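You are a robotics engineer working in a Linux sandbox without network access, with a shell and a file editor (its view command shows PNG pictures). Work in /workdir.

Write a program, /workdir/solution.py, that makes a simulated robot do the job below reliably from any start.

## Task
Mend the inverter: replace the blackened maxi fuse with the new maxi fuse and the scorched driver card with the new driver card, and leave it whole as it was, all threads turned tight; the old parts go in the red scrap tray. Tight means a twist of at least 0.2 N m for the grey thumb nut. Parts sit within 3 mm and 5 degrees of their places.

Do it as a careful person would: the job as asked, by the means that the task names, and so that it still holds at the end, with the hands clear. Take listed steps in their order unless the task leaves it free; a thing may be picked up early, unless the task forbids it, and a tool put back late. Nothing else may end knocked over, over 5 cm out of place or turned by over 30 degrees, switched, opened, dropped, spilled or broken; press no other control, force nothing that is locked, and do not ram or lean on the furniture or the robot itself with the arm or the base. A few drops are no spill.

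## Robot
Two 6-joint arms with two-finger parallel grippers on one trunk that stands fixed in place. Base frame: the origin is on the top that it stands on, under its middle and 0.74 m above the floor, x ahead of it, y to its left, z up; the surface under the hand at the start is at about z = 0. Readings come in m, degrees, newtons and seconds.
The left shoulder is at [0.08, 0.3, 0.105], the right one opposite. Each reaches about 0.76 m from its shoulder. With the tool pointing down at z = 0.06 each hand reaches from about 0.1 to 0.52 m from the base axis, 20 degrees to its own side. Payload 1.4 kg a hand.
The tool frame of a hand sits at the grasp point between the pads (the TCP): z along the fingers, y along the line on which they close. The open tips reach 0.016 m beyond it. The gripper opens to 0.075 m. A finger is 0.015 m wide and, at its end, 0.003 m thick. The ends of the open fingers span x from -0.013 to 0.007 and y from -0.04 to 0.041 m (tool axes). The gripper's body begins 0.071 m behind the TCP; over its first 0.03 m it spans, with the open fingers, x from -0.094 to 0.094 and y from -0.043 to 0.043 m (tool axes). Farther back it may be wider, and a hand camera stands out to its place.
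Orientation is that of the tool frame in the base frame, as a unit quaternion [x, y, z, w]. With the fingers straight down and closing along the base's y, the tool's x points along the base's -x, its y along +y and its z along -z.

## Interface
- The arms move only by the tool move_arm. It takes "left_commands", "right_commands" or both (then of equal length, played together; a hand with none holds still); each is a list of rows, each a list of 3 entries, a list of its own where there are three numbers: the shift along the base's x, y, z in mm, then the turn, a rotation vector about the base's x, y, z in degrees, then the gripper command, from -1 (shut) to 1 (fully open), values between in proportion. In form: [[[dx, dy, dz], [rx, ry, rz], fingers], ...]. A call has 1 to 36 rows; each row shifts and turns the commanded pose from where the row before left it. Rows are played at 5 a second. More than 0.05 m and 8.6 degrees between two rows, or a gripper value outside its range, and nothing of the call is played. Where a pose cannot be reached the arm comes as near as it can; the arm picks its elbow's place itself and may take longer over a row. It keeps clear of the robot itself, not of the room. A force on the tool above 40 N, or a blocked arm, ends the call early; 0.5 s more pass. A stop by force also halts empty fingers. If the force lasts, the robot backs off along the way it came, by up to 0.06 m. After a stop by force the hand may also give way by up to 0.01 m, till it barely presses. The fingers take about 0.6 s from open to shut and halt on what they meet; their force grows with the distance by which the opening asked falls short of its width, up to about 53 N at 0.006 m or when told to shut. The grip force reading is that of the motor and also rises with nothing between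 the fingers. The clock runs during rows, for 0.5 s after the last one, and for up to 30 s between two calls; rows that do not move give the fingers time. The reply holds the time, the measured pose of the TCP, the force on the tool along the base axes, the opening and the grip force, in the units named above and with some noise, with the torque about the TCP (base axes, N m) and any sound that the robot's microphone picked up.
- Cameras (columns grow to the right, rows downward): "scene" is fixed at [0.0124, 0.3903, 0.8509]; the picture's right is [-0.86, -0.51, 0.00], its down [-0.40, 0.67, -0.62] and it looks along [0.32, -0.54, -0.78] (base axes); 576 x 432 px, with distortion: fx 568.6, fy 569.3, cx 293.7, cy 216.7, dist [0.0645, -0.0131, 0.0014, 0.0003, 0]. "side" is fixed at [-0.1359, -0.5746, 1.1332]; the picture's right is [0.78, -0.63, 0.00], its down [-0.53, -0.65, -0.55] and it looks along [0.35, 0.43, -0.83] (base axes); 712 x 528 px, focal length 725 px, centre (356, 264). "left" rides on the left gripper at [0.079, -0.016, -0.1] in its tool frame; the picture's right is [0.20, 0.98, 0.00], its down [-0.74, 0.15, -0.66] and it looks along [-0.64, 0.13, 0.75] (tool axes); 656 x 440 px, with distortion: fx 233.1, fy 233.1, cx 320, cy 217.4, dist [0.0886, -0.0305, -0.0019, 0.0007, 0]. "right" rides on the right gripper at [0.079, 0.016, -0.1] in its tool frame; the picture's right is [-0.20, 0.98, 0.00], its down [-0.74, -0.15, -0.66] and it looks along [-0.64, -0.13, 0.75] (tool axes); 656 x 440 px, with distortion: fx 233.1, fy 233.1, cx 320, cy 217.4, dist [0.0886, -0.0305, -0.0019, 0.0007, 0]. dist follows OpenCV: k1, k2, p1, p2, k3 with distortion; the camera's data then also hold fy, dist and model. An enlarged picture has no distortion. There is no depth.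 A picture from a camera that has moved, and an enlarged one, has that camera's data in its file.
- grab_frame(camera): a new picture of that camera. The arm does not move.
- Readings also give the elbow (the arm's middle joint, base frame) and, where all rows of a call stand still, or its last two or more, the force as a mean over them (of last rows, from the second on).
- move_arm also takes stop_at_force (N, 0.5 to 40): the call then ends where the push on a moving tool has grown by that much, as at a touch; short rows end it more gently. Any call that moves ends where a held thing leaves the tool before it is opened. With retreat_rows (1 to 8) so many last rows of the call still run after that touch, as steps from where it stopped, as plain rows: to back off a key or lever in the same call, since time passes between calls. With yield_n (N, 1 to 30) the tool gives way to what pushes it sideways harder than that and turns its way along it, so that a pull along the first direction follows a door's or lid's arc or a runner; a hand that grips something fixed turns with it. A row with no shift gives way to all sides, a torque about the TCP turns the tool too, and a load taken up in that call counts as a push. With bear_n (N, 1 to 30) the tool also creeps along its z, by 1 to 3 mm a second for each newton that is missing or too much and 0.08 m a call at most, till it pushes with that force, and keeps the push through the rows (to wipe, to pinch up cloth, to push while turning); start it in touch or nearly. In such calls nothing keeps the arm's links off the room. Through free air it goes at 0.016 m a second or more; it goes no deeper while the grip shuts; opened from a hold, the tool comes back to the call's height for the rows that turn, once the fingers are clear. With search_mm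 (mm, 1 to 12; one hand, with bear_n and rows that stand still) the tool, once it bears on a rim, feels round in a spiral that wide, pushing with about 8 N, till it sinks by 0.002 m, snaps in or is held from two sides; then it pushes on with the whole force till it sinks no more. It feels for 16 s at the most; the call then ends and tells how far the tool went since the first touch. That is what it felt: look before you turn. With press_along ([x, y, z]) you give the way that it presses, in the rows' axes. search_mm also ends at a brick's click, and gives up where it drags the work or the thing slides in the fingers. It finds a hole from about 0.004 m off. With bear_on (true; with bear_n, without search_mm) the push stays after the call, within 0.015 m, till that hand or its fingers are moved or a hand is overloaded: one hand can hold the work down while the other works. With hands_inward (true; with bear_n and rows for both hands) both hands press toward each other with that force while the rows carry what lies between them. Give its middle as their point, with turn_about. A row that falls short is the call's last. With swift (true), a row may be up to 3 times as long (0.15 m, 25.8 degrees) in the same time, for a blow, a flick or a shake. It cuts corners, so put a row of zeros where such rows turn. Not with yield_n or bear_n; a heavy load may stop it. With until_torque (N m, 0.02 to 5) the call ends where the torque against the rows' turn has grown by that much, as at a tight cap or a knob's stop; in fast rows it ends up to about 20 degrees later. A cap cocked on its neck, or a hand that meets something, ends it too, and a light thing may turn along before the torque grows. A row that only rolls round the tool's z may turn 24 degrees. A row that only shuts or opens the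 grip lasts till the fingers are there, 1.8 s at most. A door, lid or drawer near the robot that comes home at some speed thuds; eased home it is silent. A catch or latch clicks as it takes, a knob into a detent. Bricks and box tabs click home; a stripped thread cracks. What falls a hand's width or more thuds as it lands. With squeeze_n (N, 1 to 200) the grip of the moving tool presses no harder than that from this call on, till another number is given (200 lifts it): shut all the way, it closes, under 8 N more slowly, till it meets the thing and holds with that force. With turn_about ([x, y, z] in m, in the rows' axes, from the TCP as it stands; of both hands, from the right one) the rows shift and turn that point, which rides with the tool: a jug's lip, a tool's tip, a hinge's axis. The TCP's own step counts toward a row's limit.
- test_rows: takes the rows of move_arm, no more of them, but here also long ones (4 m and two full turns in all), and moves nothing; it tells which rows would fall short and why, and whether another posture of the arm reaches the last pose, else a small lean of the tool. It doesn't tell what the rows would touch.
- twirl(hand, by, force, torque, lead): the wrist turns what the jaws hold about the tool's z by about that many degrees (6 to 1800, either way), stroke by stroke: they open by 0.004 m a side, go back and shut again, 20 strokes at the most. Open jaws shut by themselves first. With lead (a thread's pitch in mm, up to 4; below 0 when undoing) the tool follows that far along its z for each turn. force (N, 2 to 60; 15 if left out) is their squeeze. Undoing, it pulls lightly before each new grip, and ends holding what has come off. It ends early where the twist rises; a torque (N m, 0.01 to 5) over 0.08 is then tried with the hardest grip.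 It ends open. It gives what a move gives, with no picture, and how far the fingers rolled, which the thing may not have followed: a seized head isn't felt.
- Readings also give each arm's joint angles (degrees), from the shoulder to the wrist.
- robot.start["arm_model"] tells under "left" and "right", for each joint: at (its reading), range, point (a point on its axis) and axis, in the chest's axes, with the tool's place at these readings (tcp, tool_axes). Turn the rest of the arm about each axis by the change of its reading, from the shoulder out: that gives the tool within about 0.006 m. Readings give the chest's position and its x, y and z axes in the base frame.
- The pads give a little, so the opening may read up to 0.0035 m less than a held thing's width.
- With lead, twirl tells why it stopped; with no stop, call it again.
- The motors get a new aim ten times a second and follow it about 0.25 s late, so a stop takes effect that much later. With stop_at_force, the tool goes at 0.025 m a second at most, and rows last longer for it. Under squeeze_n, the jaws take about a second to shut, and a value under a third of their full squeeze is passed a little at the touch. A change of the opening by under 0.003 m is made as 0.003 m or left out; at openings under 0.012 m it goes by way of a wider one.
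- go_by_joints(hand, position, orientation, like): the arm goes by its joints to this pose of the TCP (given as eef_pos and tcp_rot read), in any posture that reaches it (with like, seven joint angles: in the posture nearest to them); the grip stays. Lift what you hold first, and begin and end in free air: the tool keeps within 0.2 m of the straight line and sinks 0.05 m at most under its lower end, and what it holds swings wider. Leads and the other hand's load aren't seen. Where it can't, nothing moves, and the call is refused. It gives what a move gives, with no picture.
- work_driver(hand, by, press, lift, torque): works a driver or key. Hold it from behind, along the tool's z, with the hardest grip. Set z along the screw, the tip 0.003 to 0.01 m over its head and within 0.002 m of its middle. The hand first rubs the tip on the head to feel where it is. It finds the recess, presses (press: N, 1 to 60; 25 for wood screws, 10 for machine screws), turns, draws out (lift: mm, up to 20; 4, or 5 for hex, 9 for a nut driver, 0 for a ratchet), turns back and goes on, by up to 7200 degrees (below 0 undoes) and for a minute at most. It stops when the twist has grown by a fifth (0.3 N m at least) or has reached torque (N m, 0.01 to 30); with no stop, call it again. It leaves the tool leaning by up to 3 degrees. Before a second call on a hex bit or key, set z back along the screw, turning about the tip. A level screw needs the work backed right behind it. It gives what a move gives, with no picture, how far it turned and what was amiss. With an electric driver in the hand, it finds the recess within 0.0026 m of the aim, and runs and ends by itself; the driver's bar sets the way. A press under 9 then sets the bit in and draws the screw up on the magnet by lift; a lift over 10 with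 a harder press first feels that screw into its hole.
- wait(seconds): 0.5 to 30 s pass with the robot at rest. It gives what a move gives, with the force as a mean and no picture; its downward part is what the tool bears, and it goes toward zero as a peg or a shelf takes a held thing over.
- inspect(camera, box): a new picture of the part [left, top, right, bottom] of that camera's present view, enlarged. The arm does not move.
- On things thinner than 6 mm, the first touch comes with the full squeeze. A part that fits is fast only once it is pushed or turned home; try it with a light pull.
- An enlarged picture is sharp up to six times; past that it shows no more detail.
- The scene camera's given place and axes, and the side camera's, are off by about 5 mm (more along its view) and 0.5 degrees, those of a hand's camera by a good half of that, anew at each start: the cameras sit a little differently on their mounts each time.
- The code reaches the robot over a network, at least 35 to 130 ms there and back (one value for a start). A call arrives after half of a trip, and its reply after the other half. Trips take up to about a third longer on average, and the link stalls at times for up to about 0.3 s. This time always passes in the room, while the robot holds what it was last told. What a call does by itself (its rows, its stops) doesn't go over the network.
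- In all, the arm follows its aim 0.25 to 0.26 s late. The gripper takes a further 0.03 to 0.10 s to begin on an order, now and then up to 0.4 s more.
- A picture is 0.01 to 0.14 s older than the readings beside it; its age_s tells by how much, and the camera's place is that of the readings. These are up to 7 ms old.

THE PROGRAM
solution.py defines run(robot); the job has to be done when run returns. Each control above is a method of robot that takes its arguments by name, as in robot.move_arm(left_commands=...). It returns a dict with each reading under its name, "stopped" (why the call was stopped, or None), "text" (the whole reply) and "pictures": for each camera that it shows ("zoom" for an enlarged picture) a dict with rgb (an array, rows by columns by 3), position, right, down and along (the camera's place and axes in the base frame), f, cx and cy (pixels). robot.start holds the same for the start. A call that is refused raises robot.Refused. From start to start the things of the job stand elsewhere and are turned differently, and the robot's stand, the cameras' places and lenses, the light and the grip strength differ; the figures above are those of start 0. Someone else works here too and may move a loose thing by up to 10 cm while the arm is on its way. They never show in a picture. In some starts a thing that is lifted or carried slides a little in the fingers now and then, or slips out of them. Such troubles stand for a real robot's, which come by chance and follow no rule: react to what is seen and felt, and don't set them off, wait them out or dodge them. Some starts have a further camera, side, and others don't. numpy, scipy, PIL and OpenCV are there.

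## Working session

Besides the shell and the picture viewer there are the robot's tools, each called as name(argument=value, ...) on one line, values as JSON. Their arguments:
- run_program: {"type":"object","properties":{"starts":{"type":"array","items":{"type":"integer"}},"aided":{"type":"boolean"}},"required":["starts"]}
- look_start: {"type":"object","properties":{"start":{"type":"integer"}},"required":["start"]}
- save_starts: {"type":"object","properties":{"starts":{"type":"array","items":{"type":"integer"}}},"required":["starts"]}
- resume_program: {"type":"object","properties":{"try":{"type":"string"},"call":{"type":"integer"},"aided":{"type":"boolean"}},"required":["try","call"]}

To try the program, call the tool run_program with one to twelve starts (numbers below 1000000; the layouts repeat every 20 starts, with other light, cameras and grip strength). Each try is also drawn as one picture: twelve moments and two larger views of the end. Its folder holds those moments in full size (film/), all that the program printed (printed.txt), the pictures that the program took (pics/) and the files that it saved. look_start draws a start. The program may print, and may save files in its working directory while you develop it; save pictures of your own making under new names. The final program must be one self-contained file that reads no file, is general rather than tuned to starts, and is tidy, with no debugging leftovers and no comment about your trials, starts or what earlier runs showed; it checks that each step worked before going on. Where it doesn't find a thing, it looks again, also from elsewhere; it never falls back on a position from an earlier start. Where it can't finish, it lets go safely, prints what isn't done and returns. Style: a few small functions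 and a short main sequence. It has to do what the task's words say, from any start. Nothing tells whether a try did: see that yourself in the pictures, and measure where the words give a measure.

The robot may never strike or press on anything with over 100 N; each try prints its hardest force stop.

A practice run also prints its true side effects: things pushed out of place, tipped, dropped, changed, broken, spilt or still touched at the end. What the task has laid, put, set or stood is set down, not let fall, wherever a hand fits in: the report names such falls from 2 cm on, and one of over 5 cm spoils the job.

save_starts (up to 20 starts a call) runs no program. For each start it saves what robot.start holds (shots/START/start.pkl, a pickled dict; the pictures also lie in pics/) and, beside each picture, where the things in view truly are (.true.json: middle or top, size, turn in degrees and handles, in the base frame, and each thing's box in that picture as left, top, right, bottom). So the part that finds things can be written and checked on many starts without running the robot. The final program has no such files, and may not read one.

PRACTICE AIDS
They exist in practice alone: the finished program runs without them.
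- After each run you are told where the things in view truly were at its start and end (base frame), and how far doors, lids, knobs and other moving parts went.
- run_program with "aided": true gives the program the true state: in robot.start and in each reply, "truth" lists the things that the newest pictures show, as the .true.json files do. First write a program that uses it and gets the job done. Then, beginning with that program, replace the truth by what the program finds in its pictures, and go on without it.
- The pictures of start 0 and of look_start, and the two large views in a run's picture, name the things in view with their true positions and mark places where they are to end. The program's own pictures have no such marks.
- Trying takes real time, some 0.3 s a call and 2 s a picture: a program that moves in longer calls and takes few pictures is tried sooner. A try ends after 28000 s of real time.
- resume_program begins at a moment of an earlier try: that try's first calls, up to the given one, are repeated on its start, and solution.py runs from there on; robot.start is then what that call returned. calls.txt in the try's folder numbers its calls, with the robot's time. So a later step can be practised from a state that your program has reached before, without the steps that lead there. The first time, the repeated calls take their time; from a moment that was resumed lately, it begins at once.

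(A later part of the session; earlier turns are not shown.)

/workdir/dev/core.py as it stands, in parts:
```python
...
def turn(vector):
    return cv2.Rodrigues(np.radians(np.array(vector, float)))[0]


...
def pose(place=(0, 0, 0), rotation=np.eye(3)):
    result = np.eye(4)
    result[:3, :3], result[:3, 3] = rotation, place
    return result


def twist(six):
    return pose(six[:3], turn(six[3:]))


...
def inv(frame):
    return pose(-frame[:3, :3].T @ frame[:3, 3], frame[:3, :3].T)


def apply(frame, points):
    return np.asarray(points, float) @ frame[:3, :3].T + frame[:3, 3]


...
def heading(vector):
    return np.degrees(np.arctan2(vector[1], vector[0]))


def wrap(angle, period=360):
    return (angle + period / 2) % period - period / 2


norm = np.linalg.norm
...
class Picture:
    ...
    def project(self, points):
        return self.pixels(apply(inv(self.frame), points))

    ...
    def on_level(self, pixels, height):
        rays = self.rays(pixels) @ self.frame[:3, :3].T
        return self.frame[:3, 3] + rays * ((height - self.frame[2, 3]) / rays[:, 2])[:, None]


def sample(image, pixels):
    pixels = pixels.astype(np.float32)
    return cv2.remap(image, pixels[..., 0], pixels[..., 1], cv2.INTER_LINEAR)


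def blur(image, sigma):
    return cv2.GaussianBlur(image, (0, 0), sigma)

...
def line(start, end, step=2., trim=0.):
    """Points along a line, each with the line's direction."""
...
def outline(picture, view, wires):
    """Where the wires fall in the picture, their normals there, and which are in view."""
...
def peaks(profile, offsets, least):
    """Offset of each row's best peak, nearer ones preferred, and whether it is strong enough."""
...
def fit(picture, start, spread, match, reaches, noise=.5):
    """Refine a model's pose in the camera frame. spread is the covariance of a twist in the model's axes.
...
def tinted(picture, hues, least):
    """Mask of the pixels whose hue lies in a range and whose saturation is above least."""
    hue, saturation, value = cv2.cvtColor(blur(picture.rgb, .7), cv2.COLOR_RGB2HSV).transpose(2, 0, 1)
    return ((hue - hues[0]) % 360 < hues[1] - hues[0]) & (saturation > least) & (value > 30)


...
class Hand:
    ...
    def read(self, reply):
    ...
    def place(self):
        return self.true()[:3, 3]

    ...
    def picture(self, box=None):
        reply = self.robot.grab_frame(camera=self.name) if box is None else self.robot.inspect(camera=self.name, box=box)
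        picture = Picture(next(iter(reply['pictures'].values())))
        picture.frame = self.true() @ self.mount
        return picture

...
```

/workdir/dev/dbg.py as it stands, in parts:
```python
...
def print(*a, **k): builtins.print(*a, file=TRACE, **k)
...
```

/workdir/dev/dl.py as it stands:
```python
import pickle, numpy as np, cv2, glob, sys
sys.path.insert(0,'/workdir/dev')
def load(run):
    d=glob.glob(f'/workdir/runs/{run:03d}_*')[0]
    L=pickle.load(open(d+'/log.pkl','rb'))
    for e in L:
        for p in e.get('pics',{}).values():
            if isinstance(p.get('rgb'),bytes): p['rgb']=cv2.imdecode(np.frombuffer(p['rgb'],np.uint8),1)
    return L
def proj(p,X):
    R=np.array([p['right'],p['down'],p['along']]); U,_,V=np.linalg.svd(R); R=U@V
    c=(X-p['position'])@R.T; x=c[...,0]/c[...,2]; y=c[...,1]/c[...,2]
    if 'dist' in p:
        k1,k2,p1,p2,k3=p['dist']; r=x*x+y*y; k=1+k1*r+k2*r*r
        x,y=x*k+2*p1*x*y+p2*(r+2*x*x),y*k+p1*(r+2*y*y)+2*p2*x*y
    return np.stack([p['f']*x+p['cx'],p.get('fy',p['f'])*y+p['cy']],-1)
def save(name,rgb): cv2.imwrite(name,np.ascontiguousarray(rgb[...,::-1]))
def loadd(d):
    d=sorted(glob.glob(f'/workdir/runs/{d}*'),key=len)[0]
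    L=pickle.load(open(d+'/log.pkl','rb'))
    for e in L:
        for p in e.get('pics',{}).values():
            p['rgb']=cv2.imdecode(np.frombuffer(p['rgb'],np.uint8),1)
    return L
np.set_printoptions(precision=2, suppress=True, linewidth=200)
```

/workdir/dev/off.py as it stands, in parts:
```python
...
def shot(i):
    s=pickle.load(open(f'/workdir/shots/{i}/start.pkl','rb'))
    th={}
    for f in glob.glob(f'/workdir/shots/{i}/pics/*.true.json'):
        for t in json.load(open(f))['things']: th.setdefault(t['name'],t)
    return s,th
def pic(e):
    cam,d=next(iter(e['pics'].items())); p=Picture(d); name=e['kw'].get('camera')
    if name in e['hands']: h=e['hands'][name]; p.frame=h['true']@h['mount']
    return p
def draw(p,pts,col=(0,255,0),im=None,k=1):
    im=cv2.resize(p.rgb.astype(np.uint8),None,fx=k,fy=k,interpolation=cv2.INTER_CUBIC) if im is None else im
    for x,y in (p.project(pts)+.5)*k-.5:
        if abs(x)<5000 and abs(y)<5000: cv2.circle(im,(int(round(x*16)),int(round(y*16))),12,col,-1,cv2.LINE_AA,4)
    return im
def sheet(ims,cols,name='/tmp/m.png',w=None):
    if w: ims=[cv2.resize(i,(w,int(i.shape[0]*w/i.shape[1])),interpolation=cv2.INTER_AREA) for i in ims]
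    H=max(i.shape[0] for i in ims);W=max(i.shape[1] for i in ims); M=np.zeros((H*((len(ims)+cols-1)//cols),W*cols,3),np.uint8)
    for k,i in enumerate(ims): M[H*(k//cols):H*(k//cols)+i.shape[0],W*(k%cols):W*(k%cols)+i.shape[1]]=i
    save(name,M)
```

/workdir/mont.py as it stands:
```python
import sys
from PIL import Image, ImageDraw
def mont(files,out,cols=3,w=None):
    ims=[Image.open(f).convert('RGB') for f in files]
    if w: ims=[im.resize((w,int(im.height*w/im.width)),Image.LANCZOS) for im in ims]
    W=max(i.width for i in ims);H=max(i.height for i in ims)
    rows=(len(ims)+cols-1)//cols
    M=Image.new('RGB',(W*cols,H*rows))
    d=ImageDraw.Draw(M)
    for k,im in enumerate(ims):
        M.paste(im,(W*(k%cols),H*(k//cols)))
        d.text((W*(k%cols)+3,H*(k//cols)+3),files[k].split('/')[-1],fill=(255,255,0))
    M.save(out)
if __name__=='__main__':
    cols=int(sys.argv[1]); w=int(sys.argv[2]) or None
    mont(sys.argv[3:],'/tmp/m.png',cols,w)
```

View /tmp/m.png

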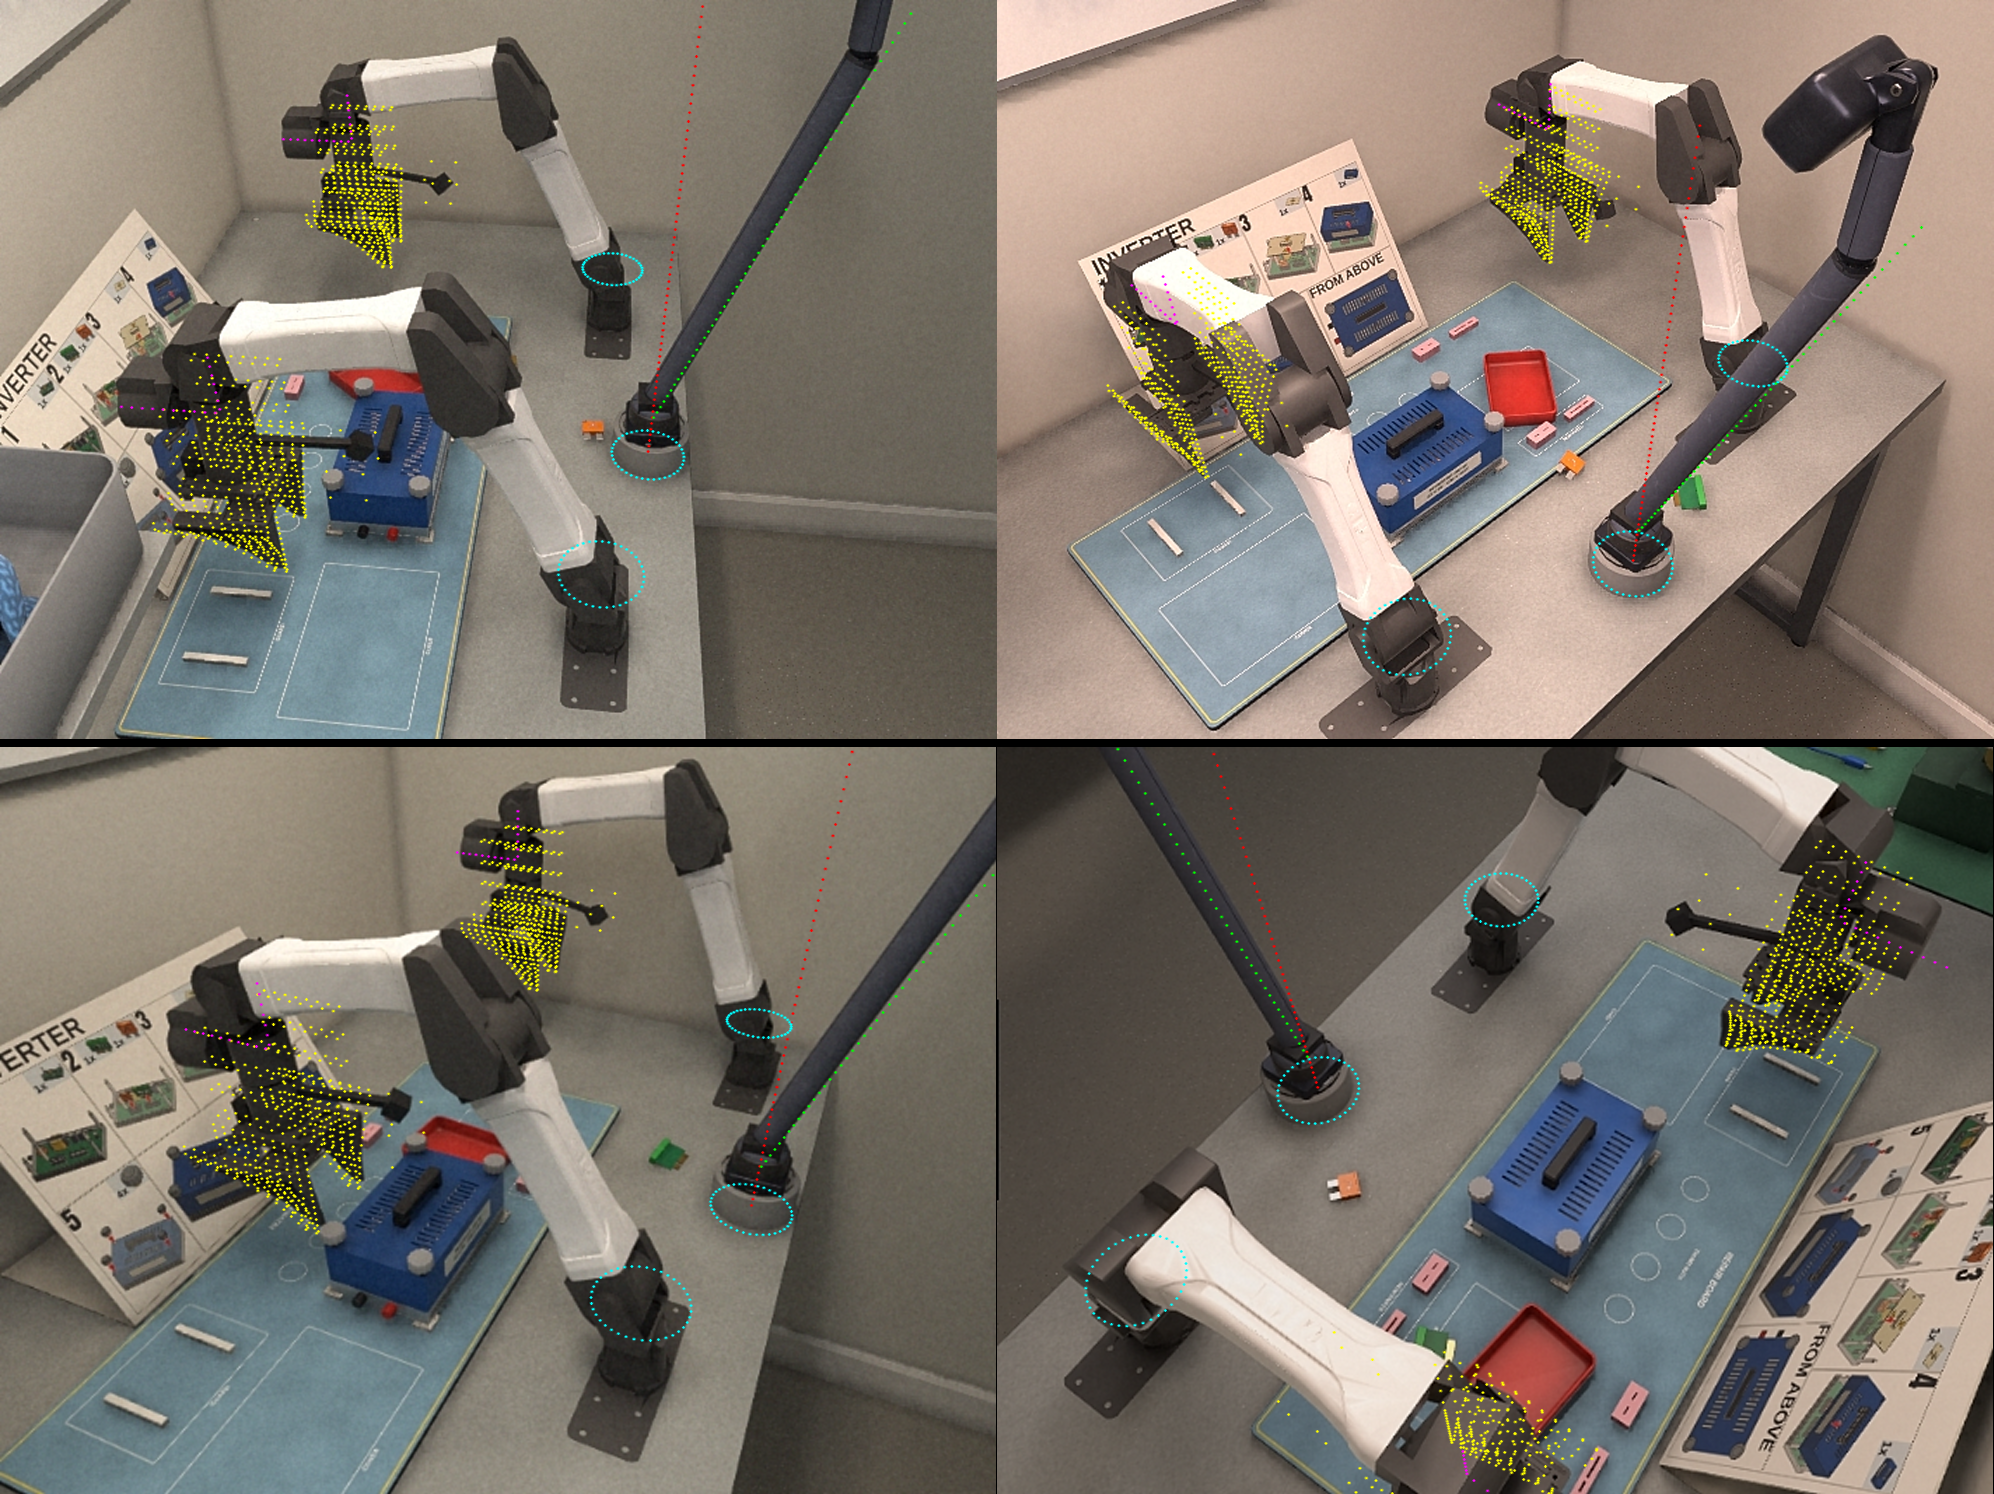

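```bash
cd /workdir
cat > dev/parts.py <<'E'

# ---------------------------------------------------------------- the fuse and the card


def corners(x, y, top, bottom):
    return np.array([(a, b, c) for a in (-x, x) for b in (-y, y) for c in (top, bottom)], float)


def tab(left, right, top, bottom):
    points = [(0, left, top), (0, left, bottom), (0, right, bottom), (0, right, top)]
    return np.vstack([line(points[k], points[k + 1], 1, .7) for k in range(3)])


class Part:
    """A plug-in part. Its frame is at the middle of its top and has the inverter's axes once it is plugged in."""

    def __init__(self, name, hues, blocks, tabs, seat):
        self.name, self.hues, self.seat = name, hues, np.array(seat)
        self.blocks = [corners(*block) for block in blocks]
        self.wires = np.vstack([line(block[k], block[k | bit], 1, .7) for block in self.blocks
                                for k in range(8) for bit in (1, 2, 4) if not k & bit])
        self.tabs = np.vstack([tab(*sides) for sides in tabs])
        self.thickness, self.width = 2 * self.blocks[0][-1, :2]
        self.length, self.middle = -self.tabs[:, 2].min(), Z * self.blocks[-1][-1, 2] / 2

    def mask(self, picture):
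        return tinted(picture, self.hues, .33)

    def silhouette(self, picture, view):
        shape = np.zeros(picture.rgb.shape[:2], np.float32)
        for block in self.blocks:
            cv2.fillConvexPoly(shape, cv2.convexHull(np.int32(16 * picture.pixels(apply(view, block)))), 1, shift=4)
        return shape

    def refine(self, picture, frame, spread, reaches=(24, 12, 6, 3)):
        """Fit the outline to the part's colour; returns the pose and the share of the outline that agrees."""
        colour = blur(self.mask(picture).astype(np.float32), 1)

        def match(view, reach):
            pixels, normals, seen = outline(picture, view, self.wires)
            inner = sample(self.silhouette(picture, view), pixels[:, None] + normals[:, None] * [[-2], [2]])
            side = inner[:, 0] - inner[:, 1]
            seen &= abs(side) > .9
            offsets, match.total = np.arange(-reach, reach + .1, .5), seen.sum()
            drop = -np.gradient(sample(colour, pixels[:, None] + normals[:, None] * offsets[:, None]), axis=1)
            offset, strong = peaks(drop * side[:, None], offsets, .06)
            return self.wires[seen & strong, :3], (pixels + normals * offset[:, None])[seen & strong], normals[seen & strong]

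        change, _, count = fit(picture, inv(picture.frame) @ frame, np.diag(np.square(spread)), match, reaches, 1)
        return frame @ twist(change), count / max(match.total, 1)

    def tabs_seen(self, picture, frame):
        """How clearly the picture has edges where the blades or tabs would be."""
        pixels, normals, seen = outline(picture, inv(picture.frame) @ frame, self.tabs)
        across = sample(np.log(blur(picture.rgb, 1) + 20), pixels[:, None] + normals[:, None] * np.arange(-4, 5)[:, None])
        return (np.minimum(norm(np.diff(across, axis=1), axis=2).max(1), .08) * seen).mean() / .08

    def lying(self, picture, near):
        """The pose of the part where it lies flat near a point, or None."""
        count, labels, stats, centres = cv2.connectedComponentsWithStats(self.mask(picture).astype(np.uint8))
        if count < 2:
            return None
        best = 1 + stats[1:, 4].argmax()
        blob, middle, found = labels == best, picture.on_level(centres[best], near[2])[0], []
        for face in (-90, 90):
            for start in (0, 180):
                frames = [pose(middle, turn(Z * yaw) @ turn(Y * face)) @ pose(-self.middle) for yaw in range(start, start + 180, 6)]
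                frame = min(frames, key=lambda frame: abs(self.silhouette(picture, inv(picture.frame) @ frame) - blob).sum())
                frame, share = self.refine(picture, frame, [4, 8, 8, 10, 8, 5])
                found.append((share + 2 * self.tabs_seen(picture, frame), share, frame))
        self.found = found
        score, share, frame = max(found, key=lambda entry: entry[0])
        return frame if share > .4 else None


FUSE = Part('fuse', (14, 40), [(4.5, 14.6, 0, -2.2), (4.2, 14, 0, -21.6)], [(-11.6, -4.2, -22, -34), (4.2, 11.6, -22, -34)], (-24, 30, 54))
CARD = Part('card', (95, 165), [(6, 25, -.7, -7.3), (5.3, 24.4, 0, -8), (.8, 24, 0, -33)], [(-18, -8, -33, -40), (-5.5, 18, -33, -40)], (-22, -24, 61))
E
cat > /tmp/t4.py <<'E'
from off import *
import time
exec(open('/workdir/dev/parts.py').read())
for part,name,out in ((FUSE,'new maxi fuse','/tmp/m.png'),(CARD,'new driver card','/tmp/m2.png')):
    ims=[]; acc=0; n=0
    for d in sorted(glob.glob('/workdir/runs/015_*')):
        L=loadd(d.split('/')[-1]); s,th=shot(int(d[-2:])-20); c=np.array(th[name]['centre'])*1000-np.round(np.array(th['inverter cover']['centre'])*[40,40,0])*25
        for e in L:
            if e['tag']==name and e['call']=='inspect':
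                p=pic(e); t=time.time(); f=part.lying(p,np.r_[c[:2],9]); t=time.time()-t
                if f is None: print(d[-2:],'none',np.array([x[:2] for x in part.found]).T.ravel()); continue
                print(d[-2:],np.array([x[0] for x in part.found]),'%.2f'%max(part.found,key=lambda x:x[0])[1],apply(f,-Z*part.length/2)-c,'yaw %.1f tilt %.1f %s nz %.2f'%(wrap(heading(f[:3,1])-th[name]['yaw'],180),np.degrees(np.arccos(f[2,2])),th[name]['tilt'],f[2,0]),'%.1f'%t)
                ims.append(draw(p,apply(f,np.vstack([part.wires,part.tabs])[:,:3]),(255,255,255)))
                ys,zs=np.meshgrid(np.arange(-30,30,.08),np.arange(5,-45,-.08))
                acc=acc+sample(p.rgb,p.project(apply(f,np.stack([0*ys,ys,zs],-1)))); n+=1
    acc=(acc/n).astype(np.uint8)
    for v in range(-30,30,5): acc[::4,int((v+30)/.08)]=255
    for v in range(0,45,5): acc[int((v+5)/.08),::4]=255
    save(f'/tmp/{part.name}.png',acc)
    sheet(ims[:6],3,out)
E
export PYTHONPATH=$PYTHONPATH:/workdir/dev; python3 /tmp/t4.py; python3 mont.py 2 0 /tmp/fuse.png /tmp/card.png
```

```text
20 [1.73 2.84 2.84 1.73] 0.84 [ 0.49  0.15 -0.19] yaw 0.3 tilt 92.2 90 nz 1.00 0.2
20 [1.81 2.71 2.7  1.81] 0.93 [ 0.2  -0.75  0.11] yaw 0.3 tilt 88.4 90 nz 1.00 0.2
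21 [1.19 2.53 2.53 1.2 ] 0.82 [-1.3   0.34  4.27] yaw 0.6 tilt 100.9 90 nz 0.98 0.2
21 [1.36 2.26 2.26 1.35] 0.74 [ 3.2  -3.23 -7.65] yaw 0.0 tilt 89.5 90 nz -1.00 0.2
22 [2.7  2.03 2.03 2.7 ] 0.89 [ 0.93 -3.82  8.59] yaw -0.2 tilt 101.3 90 nz 0.98 0.2
22 [2.71 1.71 1.71 2.71] 0.79 [-2.43  1.01  5.42] yaw 1.9 tilt 94.3 90 nz 1.00 0.2
26 [2.54 1.36 1.36 2.54] 0.65 [-2.6   0.8   6.72] yaw 4.3 tilt 105.4 105 nz -0.96 0.2
26 [2.62 1.28 1.27 2.62] 0.86 [-3.4   2.95  6.34] yaw 0.8 tilt 95.4 105 nz 0.98 0.2
28 [2.02 1.43 1.44 2.03] 0.77 [-3.33 -4.8   6.5 ] yaw 2.3 tilt 90.7 85 nz -0.99 0.2
28 [2.62 1.8  1.8  2.62] 0.90 [-5.2  -0.42  7.61] yaw -1.9 tilt 81.7 85 nz -0.97 0.2
29 [2.58 1.19 1.19 2.56] 0.87 [-3.34 -0.09  3.95] yaw 0.9 tilt 96.1 90 nz 0.99 0.2
29 [2.59 1.48 1.48 2.59] 0.96 [-6.02  1.17  6.03] yaw 0.7 tilt 92.2 90 nz 1.00 0.2
30 [2.48 1.44 1.44 2.48] 0.83 [ 1.91  0.88 -2.09] yaw -0.4 tilt 94.2 90 nz 1.00 0.2
30 [2.56 1.22 1.21 2.57] 0.78 [ 2.24 -1.21 -2.84] yaw 0.4 tilt 90.9 90 nz -1.00 0.2
31 [2.32 1.37 1.37 2.32] 0.67 [ 3.23  1.09 -6.06] yaw -1.0 tilt 85.8 90 nz -0.99 0.2
31 [2.44 1.41 1.41 2.44] 0.80 [ 3.14 -2.78 -4.07] yaw 0.3 tilt 90.3 90 nz 1.00 0.2
36 [1.81 2.78 2.78 1.81] 0.78 [-1.16  0.94  1.68] yaw -0.8 tilt 93.0 90 nz 1.00 0.2
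36 [2.02 2.72 2.72 2.01] 0.91 [-1.4   0.34  1.95] yaw 0.0 tilt 86.8 90 nz 1.00 0.2
38 [1.17 2.89 2.89 1.17] 0.89 [4.37 0.2  1.74] yaw 0.0 tilt 98.3 98 nz 0.99 0.2
38 [1.32 2.04 2.03 1.36] 0.78 [-0.28  0.14  0.8 ] yaw 1.0 tilt 80.6 98 nz 0.99 0.2
20 [1.78 1.51 1.63 1.5 ] 0.82 [-2.45 -0.15  7.75] yaw 0.4 tilt 97.5 78 nz 0.98 0.2
20 [2.28 1.58 1.56 1.99] 0.71 [-1.74 -1.17 -0.99] yaw -1.4 tilt 85.0 78 nz 1.00 0.2
21 [1.04 1.59 1.36 1.04] 0.76 [-0.16  1.11  0.81] yaw 1.4 tilt 76.4 80 nz 0.97 0.2
21 [1.   2.65 2.33 1.01] 0.70 [-0.88 -1.33 -2.55] yaw 0.7 tilt 87.3 80 nz 0.99 0.2
22 [2.56 1.37 1.4  2.2 ] 0.77 [ 0.26 -1.1  -0.13] yaw 1.2 tilt 83.0 80 nz 0.98 0.2
22 [1.77 1.05 1.06 1.55] 0.86 [-1.52  1.28  7.29] yaw 2.1 tilt 93.4 80 nz 1.00 0.2
26 [1.05 2.49 2.2  1.05] 0.80 [-0.13  0.8  -1.02] yaw 0.3 tilt 87.0 80 nz 1.00 0.2
26 [1.06 1.58 1.52 1.07] 0.76 [-0.76  0.92  2.73] yaw -0.9 tilt 76.4 80 nz 0.97 0.2
28 [2.43 1.1  1.12 2.19] 0.80 [ 1.25 -8.8  -0.23] yaw 0.7 tilt 97.2 80 nz 0.99 0.2
28 [2.38 1.33 1.31 1.99] 0.45 [-4.45 -5.47  7.  ] yaw 0.8 tilt 95.1 80 nz 1.00 0.2
29 [1.4  1.66 1.5  1.54] 0.78 [-2.19 -0.33  7.25] yaw 1.0 tilt 96.1 78 nz 0.99 0.2
29 [1.44 2.01 1.76 1.56] 0.69 [-0.7   2.11  3.18] yaw -2.4 tilt 92.0 78 nz 0.99 0.2
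30 [1.56 1.7  1.5  1.36] 0.84 [-3.92  0.03  8.09] yaw 1.5 tilt 97.1 78 nz 0.98 0.2
30 [1.65 2.17 2.   1.54] 0.68 [ 0.93  0.31 -4.57] yaw 0.7 tilt 82.2 78 nz 0.96 0.2
31 [1.64 2.69 2.33 1.7 ] 0.73 [-1.67  1.5  -3.68] yaw 0.1 tilt 99.3 85 nz 0.99 0.2
31 [1.7  1.52 1.35 1.77] 0.73 [-9.18  5.24  2.57] yaw -0.3 tilt 103.1 85 nz -0.97 0.2
36 [1.12 2.72 2.39 1.1 ] 0.76 [ 0.08  0.49 -3.62] yaw 0.2 tilt 94.6 80 nz 1.00 0.2
36 [1.1  1.6  1.47 1.08] 0.74 [0.43 1.22 2.89] yaw 2.0 tilt 76.9 80 nz 0.97 0.2
38 [1.98 1.17 1.17 1.73] 0.72 [-1.85 -0.34  7.03] yaw 3.0 tilt 96.4 80 nz 0.99 0.2
38 [2.02 1.13 1.13 1.69] 0.74 [0.22 1.14 4.49] yaw -2.6 tilt 94.0 80 nz 0.99 0.2
```

View /tmp/m.png

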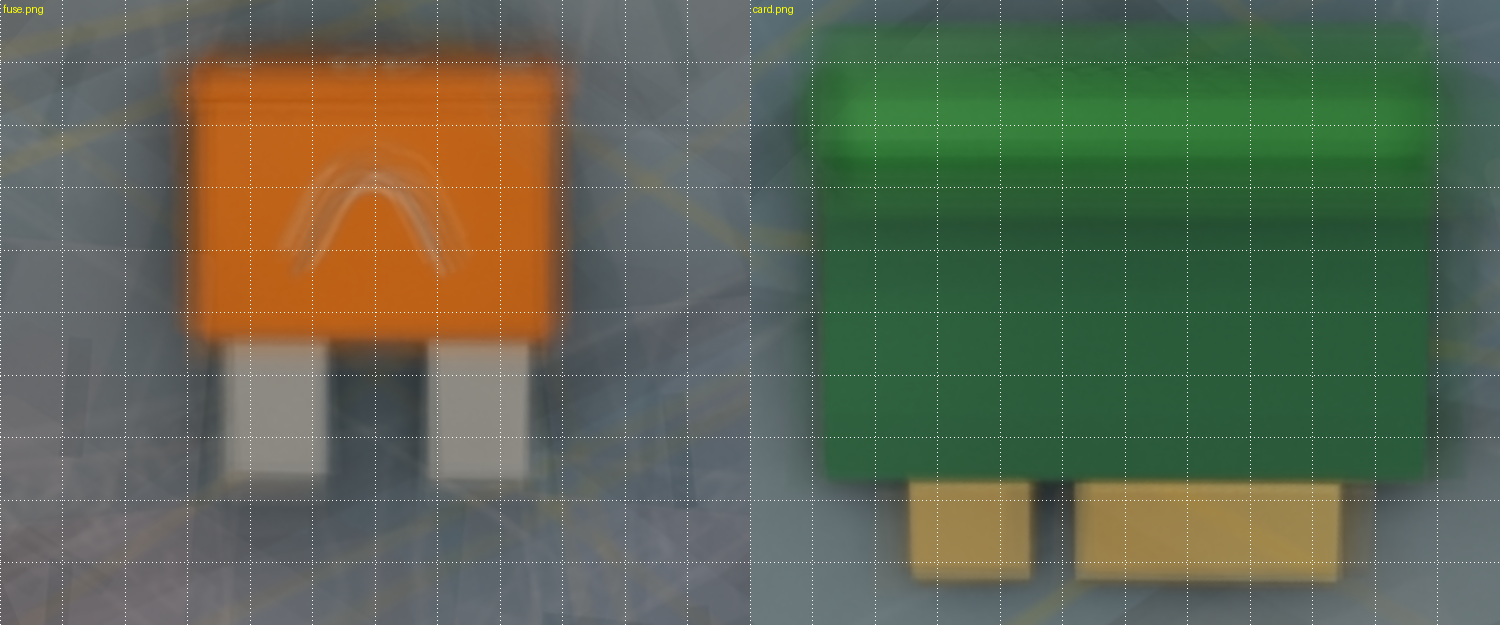

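```bash
cd /workdir && export PYTHONPATH=$PYTHONPATH:/workdir/dev; cat > /tmp/t5.py <<'E'
from off import *
import time
exec(open('/workdir/dev/parts.py').read())
def mk(kind,v):
    if kind=='f': return Part('fuse',(14,40),[(v[0],v[1],0,-v[2]),(v[3],v[4],0,-v[5])],[(-12,-4,-22,-34),(4,12,-22,-34)],(0,0,0))
    return Part('card',(95,165),[(v[0],v[1],-v[6],-v[2]+v[6]),(v[0]-v[6],v[1]-v[6],0,-v[2]),(v[3],v[4],0,-v[5])],[(-17.3,-7.5,-33,-40),(-4,17.2,-33,-40)],(0,0,0))
for kind,name,v in (('f','new maxi fuse',[4.5,14.6,2.2,4.2,14,21.6]),('c','new driver card',[6,25,8,.8,24,33,.8])):
    v=np.array(v,float); part=mk(kind,v); data=[]
    for d in sorted(glob.glob('/workdir/runs/015_*')):
        st=int(d[-2:])-20
        if st in ((1,6,8,18,9) if kind=='f' else (8,11,0,9,10)): continue
        L=loadd(d.split('/')[-1]); s,th=shot(st); c=np.array(th[name]['centre'])*1000-np.round(np.array(th['inverter cover']['centre'])*[40,40,0])*25
        for e in L:
            if e['tag']==name and e['call']=='inspect':
                p=pic(e); f=part.lying(p,c); up=heading(f[:3,2])
                f=pose(c,turn(Z*up)@turn(Y*th[name]['tilt'])@turn(Z*180))@pose(Z*part.length/2)
                m=part.mask(p).astype(np.uint8); cs=max(cv2.findContours(m,cv2.RETR_EXTERNAL,cv2.CHAIN_APPROX_NONE)[0],key=len); m[:]=0; cv2.fillPoly(m,[cs],1)
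                sd=cv2.distanceTransform(1-m,cv2.DIST_L2,0)-cv2.distanceTransform(m,cv2.DIST_L2,0); sd-=.5*np.sign(sd)
                f,_=part.refine(p,f,[1,2,2,2,.5,.5]); data.append([p,f,blur(sd,1)])
    for it in range(4):
        part=mk(kind,v); sel=[]
        for p,f,sd in data:
            px,nn,seen=outline(p,inv(p.frame)@f,part.wires); inner=sample(part.silhouette(p,inv(p.frame)@f),px[:,None]+nn[:,None]*[[-2],[2]]); k=seen&(abs(inner[:,0]-inner[:,1])>.9)
            k2=np.nonzero(k)[0]; P=part.wires[k2,:3]
            # barycentric in own block
            cnt=[sum(len(line(b[k],b[k|bit],1,.7)) for k in range(8) for bit in (1,2,4) if not k&bit) for b in part.blocks]; bi=np.repeat(np.arange(len(cnt)),cnt)[k2]
            lo=np.array([b.min(0) for b in part.blocks])[bi]; hi=np.array([b.max(0) for b in part.blocks])[bi]; sel.append((bi,(P-lo)/(hi-lo)))
        from scipy.ndimage import map_coordinates
        def res(x):
            q=mk(kind,x[:len(v)]) if 0 else None; w=x[:len(v)]
            bl=[(w[0],w[1],0,-w[2]),(w[3],w[4],0,-w[5])] if kind=='f' else [(w[0],w[1],-w[6],-w[2]+w[6]),(w[0]-w[6],w[1]-w[6],0,-w[2]),(w[3],w[4],0,-w[5])]
            bl=[corners(*b) for b in bl]; lo=np.array([b.min(0) for b in bl]); hi=np.array([b.max(0) for b in bl]); out=[]
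            for i,((p,f,sd),(bi,u)) in enumerate(zip(data,sel)):
                t=x[len(v)+6*i:len(v)+6*i+6]; px=p.project(apply(f@twist(t),lo[bi]+u*(hi-lo)[bi])); out+= [map_coordinates(sd,px.T[::-1],order=1)/3,t/[1,2,2,2,.5,.5]]
            out.append([(w[1]-(14.6 if kind=='f' else 25))*50,(w[0]-(4.45 if kind=='f' else 6))*3])
            return np.concatenate(out)
        r=least_squares(res,np.r_[v,np.zeros(6*len(data))],loss='soft_l1',f_scale=.3,diff_step=None,max_nfev=15); v=r.x[:len(v)]; print(kind,v,r.cost)
        if it<3:
            for i,dd in enumerate(data): dd[1]=dd[1]@twist(r.x[len(v)+6*i:len(v)+6*i+6]*[.3,1,1,1,.3,.3])
    part=mk(kind,v); ims=[draw(p,apply(f@twist(r.x[len(v)+6*i:len(v)+6*i+6]),np.vstack([part.wires,part.tabs])[:,:3]),(255,255,255),k=2)[100:780,250:1050] for i,(p,f,sd) in enumerate(data)]
    sheet(ims[1:4],3,f'/tmp/{part.name}.png',660)
E
python3 /tmp/t5.py; python3 mont.py 1 0 /tmp/fuse.png /tmp/card.png
```

```text
f [ 4.54 14.59  3.01  4.43 13.99 21.29] 80.99531893088157
f [ 4.5  14.59  2.99  4.41 13.99 21.3 ] 78.79421893016813
f [ 4.4  14.58  2.77  4.26 14.03 21.39] 78.88481459035727
f [ 4.37 14.6   2.78  4.23 14.05 21.42] 78.84487650860791
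c [ 5.8  25.27  9.36  0.67 25.52 32.79  0.39] 47.61093086039028
c [ 5.86 25.17  9.22  0.52 25.57 32.79  0.19] 42.032318520036306
c [ 5.87 25.16  8.98  0.4  25.64 32.79  0.02] 45.72516867806811
c [ 5.86 25.19  8.93  0.25 25.69 32.83 -0.01] 55.70728900592044
```

View /tmp/m.png

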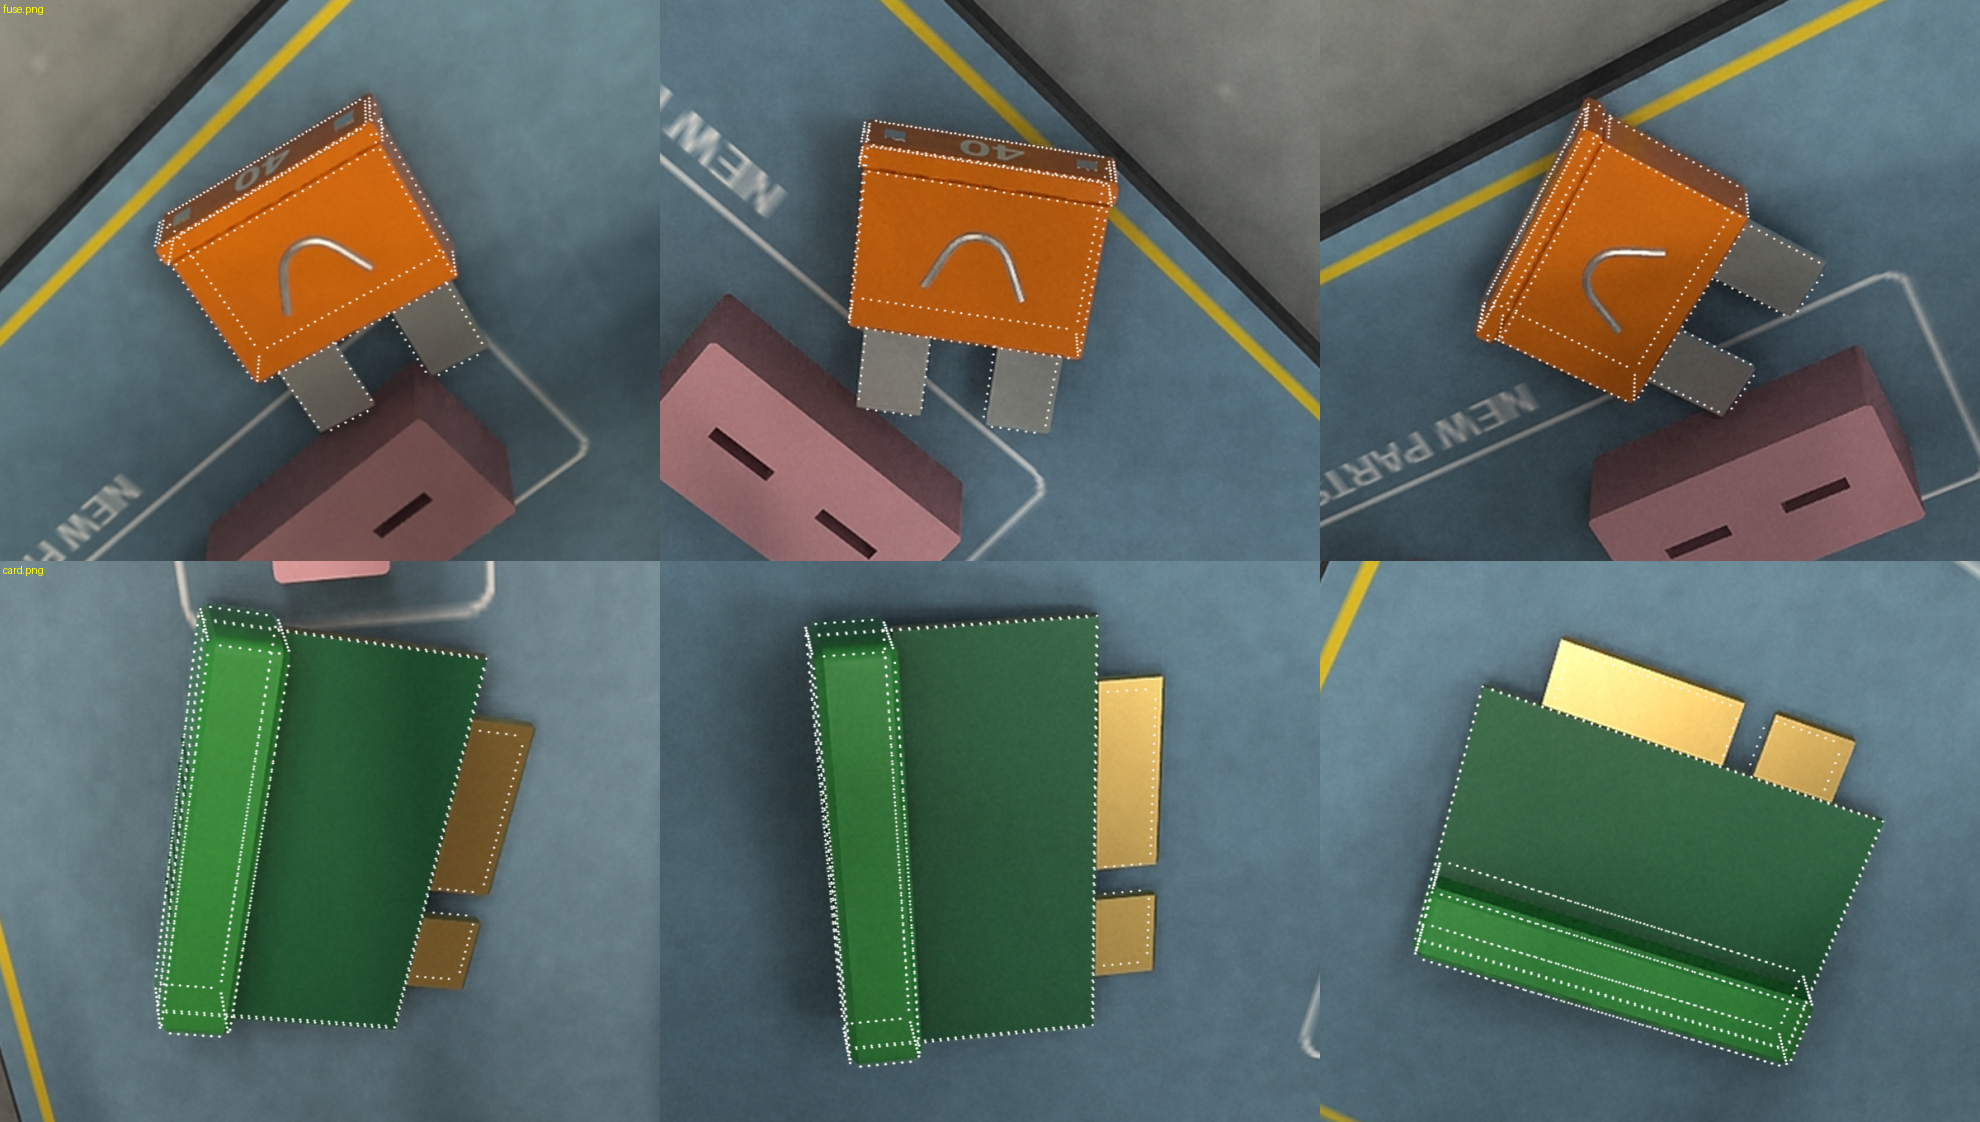

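```bash
cd /workdir && export PYTHONPATH=$PYTHONPATH:/workdir/dev; python3 - <<'E'
s=open('dev/parts.py').read()
i=s.index("FUSE = ")
s=s[:i]+'''FUSE = Part('fuse', (14, 40), [(4.45, 14.6, 0, -2.9), (4.25, 14.05, 0, -21.5)], [(-12, -4, -22, -34), (4, 12, -22, -34)], 0, (-24, 30, 54))
CARD = Part('card', (95, 165), [(5.7, 24.65, -.3, -8.7), (.4, 25, -8, -32)], [(-18, -8, -32, -40), (-4, 18, -32, -40)], 10, (-22, -24, 61))
'''
s=s.replace("blocks, tabs, seat):","blocks, tabs, lean, seat):").replace("self.name, self.hues, self.seat = name, hues, np.array(seat)","self.name, self.hues, self.lean, self.seat = name, hues, lean, np.array(seat)")
s=s.replace("for face in (-90, 90):","for face in (self.lean - 90, 90 - self.lean):").replace("[4, 8, 8, 10, 8, 5]","[4, 8, 8, 10, 3, 3]")
open('dev/parts.py','w').write(s)
E
python3 /tmp/t4.py
```

```text
20 [1.73 2.86 2.86 1.73] 0.86 [ 0.73  0.25 -0.94] yaw 0.8 tilt 89.3 90 nz 1.00 0.2
20 [1.78 2.86 2.86 1.78] 0.92 [ 0.25 -0.77  0.07] yaw 0.3 tilt 88.7 90 nz -1.00 0.2
21 [1.09 2.71 2.71 1.09] 0.82 [-0.08  0.98 -0.1 ] yaw -0.9 tilt 92.1 90 nz -1.00 0.2
21 [1.13 2.35 2.35 1.12] 0.73 [ 2.95 -2.86 -7.06] yaw -0.1 tilt 89.8 90 nz 1.00 0.1
22 [2.69 1.85 1.85 2.69] 0.92 [ 1.3  -3.56  7.49] yaw -0.1 tilt 98.0 90 nz -0.99 0.1
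22 [2.79 1.77 1.78 2.79] 0.79 [-2.09  0.85  4.66] yaw 1.5 tilt 93.0 90 nz 1.00 0.1
26 [2.16 1.01 1.01 2.15] 0.59 [ 0.35  2.24 -2.3 ] yaw 4.4 tilt 89.5 105 nz 1.00 0.1
26 [2.56 1.24 1.24 2.56] 0.84 [-2.84  2.63  5.12] yaw 1.1 tilt 93.1 105 nz -0.99 0.1
28 [1.79 1.45 1.45 1.79] 0.71 [-3.22 -4.7   5.73] yaw 2.9 tilt 91.7 85 nz 1.00 0.1
28 [2.92 1.83 1.84 2.92] 0.92 [-4.95 -0.47  7.23] yaw -2.1 tilt 83.3 85 nz 0.98 0.1
29 [2.91 1.22 1.22 2.91] 0.91 [-3.31  0.22  3.08] yaw 0.6 tilt 91.3 90 nz 1.00 0.1
29 [2.53 1.46 1.46 2.53] 0.95 [-6.23  1.22  6.65] yaw 0.7 tilt 92.3 90 nz -1.00 0.2
30 [2.81 1.35 1.35 2.81] 0.81 [ 2.    0.93 -2.65] yaw 0.1 tilt 91.2 90 nz 1.00 0.2
30 [2.78 1.28 1.28 2.78] 0.78 [ 2.09 -1.06 -2.6 ] yaw 0.2 tilt 90.5 90 nz 1.00 0.1
31 [2.16 1.26 1.25 2.17] 0.53 [ 4.34  1.95 -8.64] yaw 0.3 tilt 88.8 90 nz -1.00 0.1
31 [2.66 1.34 1.34 2.65] 0.79 [ 2.73 -2.47 -3.47] yaw 0.6 tilt 90.7 90 nz 1.00 0.1
36 [1.88 2.76 2.76 1.88] 0.76 [-0.86  1.13  0.75] yaw -0.5 tilt 91.6 90 nz 1.00 0.1
36 [1.95 2.82 2.82 1.95] 0.92 [-1.33  0.3   2.02] yaw 0.1 tilt 89.3 90 nz 1.00 0.1
38 [1.16 2.89 2.89 1.16] 0.89 [4.82 0.45 0.5 ] yaw 0.5 tilt 96.9 98 nz 0.99 0.1
38 [1.31 2.15 2.16 1.31] 0.77 [ 0.03 -0.07  0.6 ] yaw 1.0 tilt 85.1 98 nz -1.00 0.1
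20 [2.96 1.61 1.67 2.53] 0.96 [-0.29 -0.44  1.45] yaw -0.1 tilt 76.2 78 nz 0.96 0.2
20 [2.95 1.28 1.24 2.51] 0.95 [-2.73  0.17  2.12] yaw 2.2 tilt 78.9 78 nz 0.97 0.1
21 [0.98 2.99 2.51 0.98] 0.99 [-0.52  0.43  2.37] yaw -0.1 tilt 80.8 80 nz 0.99 0.1
21 [1.   2.94 2.49 1.02] 0.94 [-0.01  0.3   2.61] yaw 0.7 tilt 82.0 80 nz 0.99 0.1
22 [2.94 1.28 1.26 2.48] 0.94 [-1.76 -0.74  6.51] yaw 0.2 tilt 80.6 80 nz 0.99 0.1
22 [2.91 1.81 1.79 2.42] 0.91 [-0.52  0.19  3.29] yaw 0.2 tilt 81.4 80 nz 0.99 0.1
26 [1.05 2.95 2.5  1.04] 0.95 [-1.09 -0.1   6.22] yaw 0.2 tilt 81.3 80 nz 0.99 0.1
26 [1.03 2.98 2.54 1.03] 0.98 [-0.07  0.9   3.22] yaw 0.8 tilt 80.4 80 nz 0.99 0.2
28 [2.95 1.08 1.1  2.46] 0.95 [ 0.81 -9.48 10.07] yaw 0.4 tilt 79.2 80 nz 0.98 0.1
28 [2.95 1.4  1.4  2.49] 0.95 [-3.11 -5.62 11.06] yaw 0.7 tilt 79.7 80 nz 0.98 0.1
29 [0.94 2.9  2.46 0.94] 0.90 [-1.44  0.73  3.66] yaw -1.3 tilt 75.5 78 nz 0.97 0.1
29 [1.19 2.97 2.53 1.21] 0.97 [-1.9   1.83  4.96] yaw 0.3 tilt 80.3 78 nz 0.99 0.1
30 [1.56 2.96 2.49 1.38] 0.96 [-2.26  0.51  2.66] yaw 0.6 tilt 76.5 78 nz 0.95 0.1
30 [1.67 2.81 2.35 1.41] 0.81 [-0.65  1.04  2.91] yaw 0.7 tilt 81.9 78 nz 0.97 0.1
31 [1.62 2.92 2.43 1.66] 0.92 [-2.78  0.96  4.36] yaw -0.3 tilt 84.4 85 nz 1.00 0.1
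31 [1.7  2.91 2.41 1.82] 0.91 [-0.72 -0.06  1.42] yaw -0.8 tilt 85.6 85 nz 1.00 0.1
36 [1.11 2.93 2.52 1.11] 0.93 [-0.84  0.34  3.8 ] yaw 0.1 tilt 81.4 80 nz 0.99 0.1
36 [1.   2.97 2.55 0.98] 0.97 [-0.24  0.91  3.72] yaw 0.3 tilt 80.6 80 nz 0.99 0.1
38 [3.   1.17 1.16 2.56] 1.00 [-1.03  0.23  4.57] yaw 0.1 tilt 80.0 80 nz 0.98 0.1
38 [2.99 1.14 1.13 2.58] 0.99 [-0.33  0.55  3.18] yaw 0.6 tilt 79.9 80 nz 0.98 0.1
```

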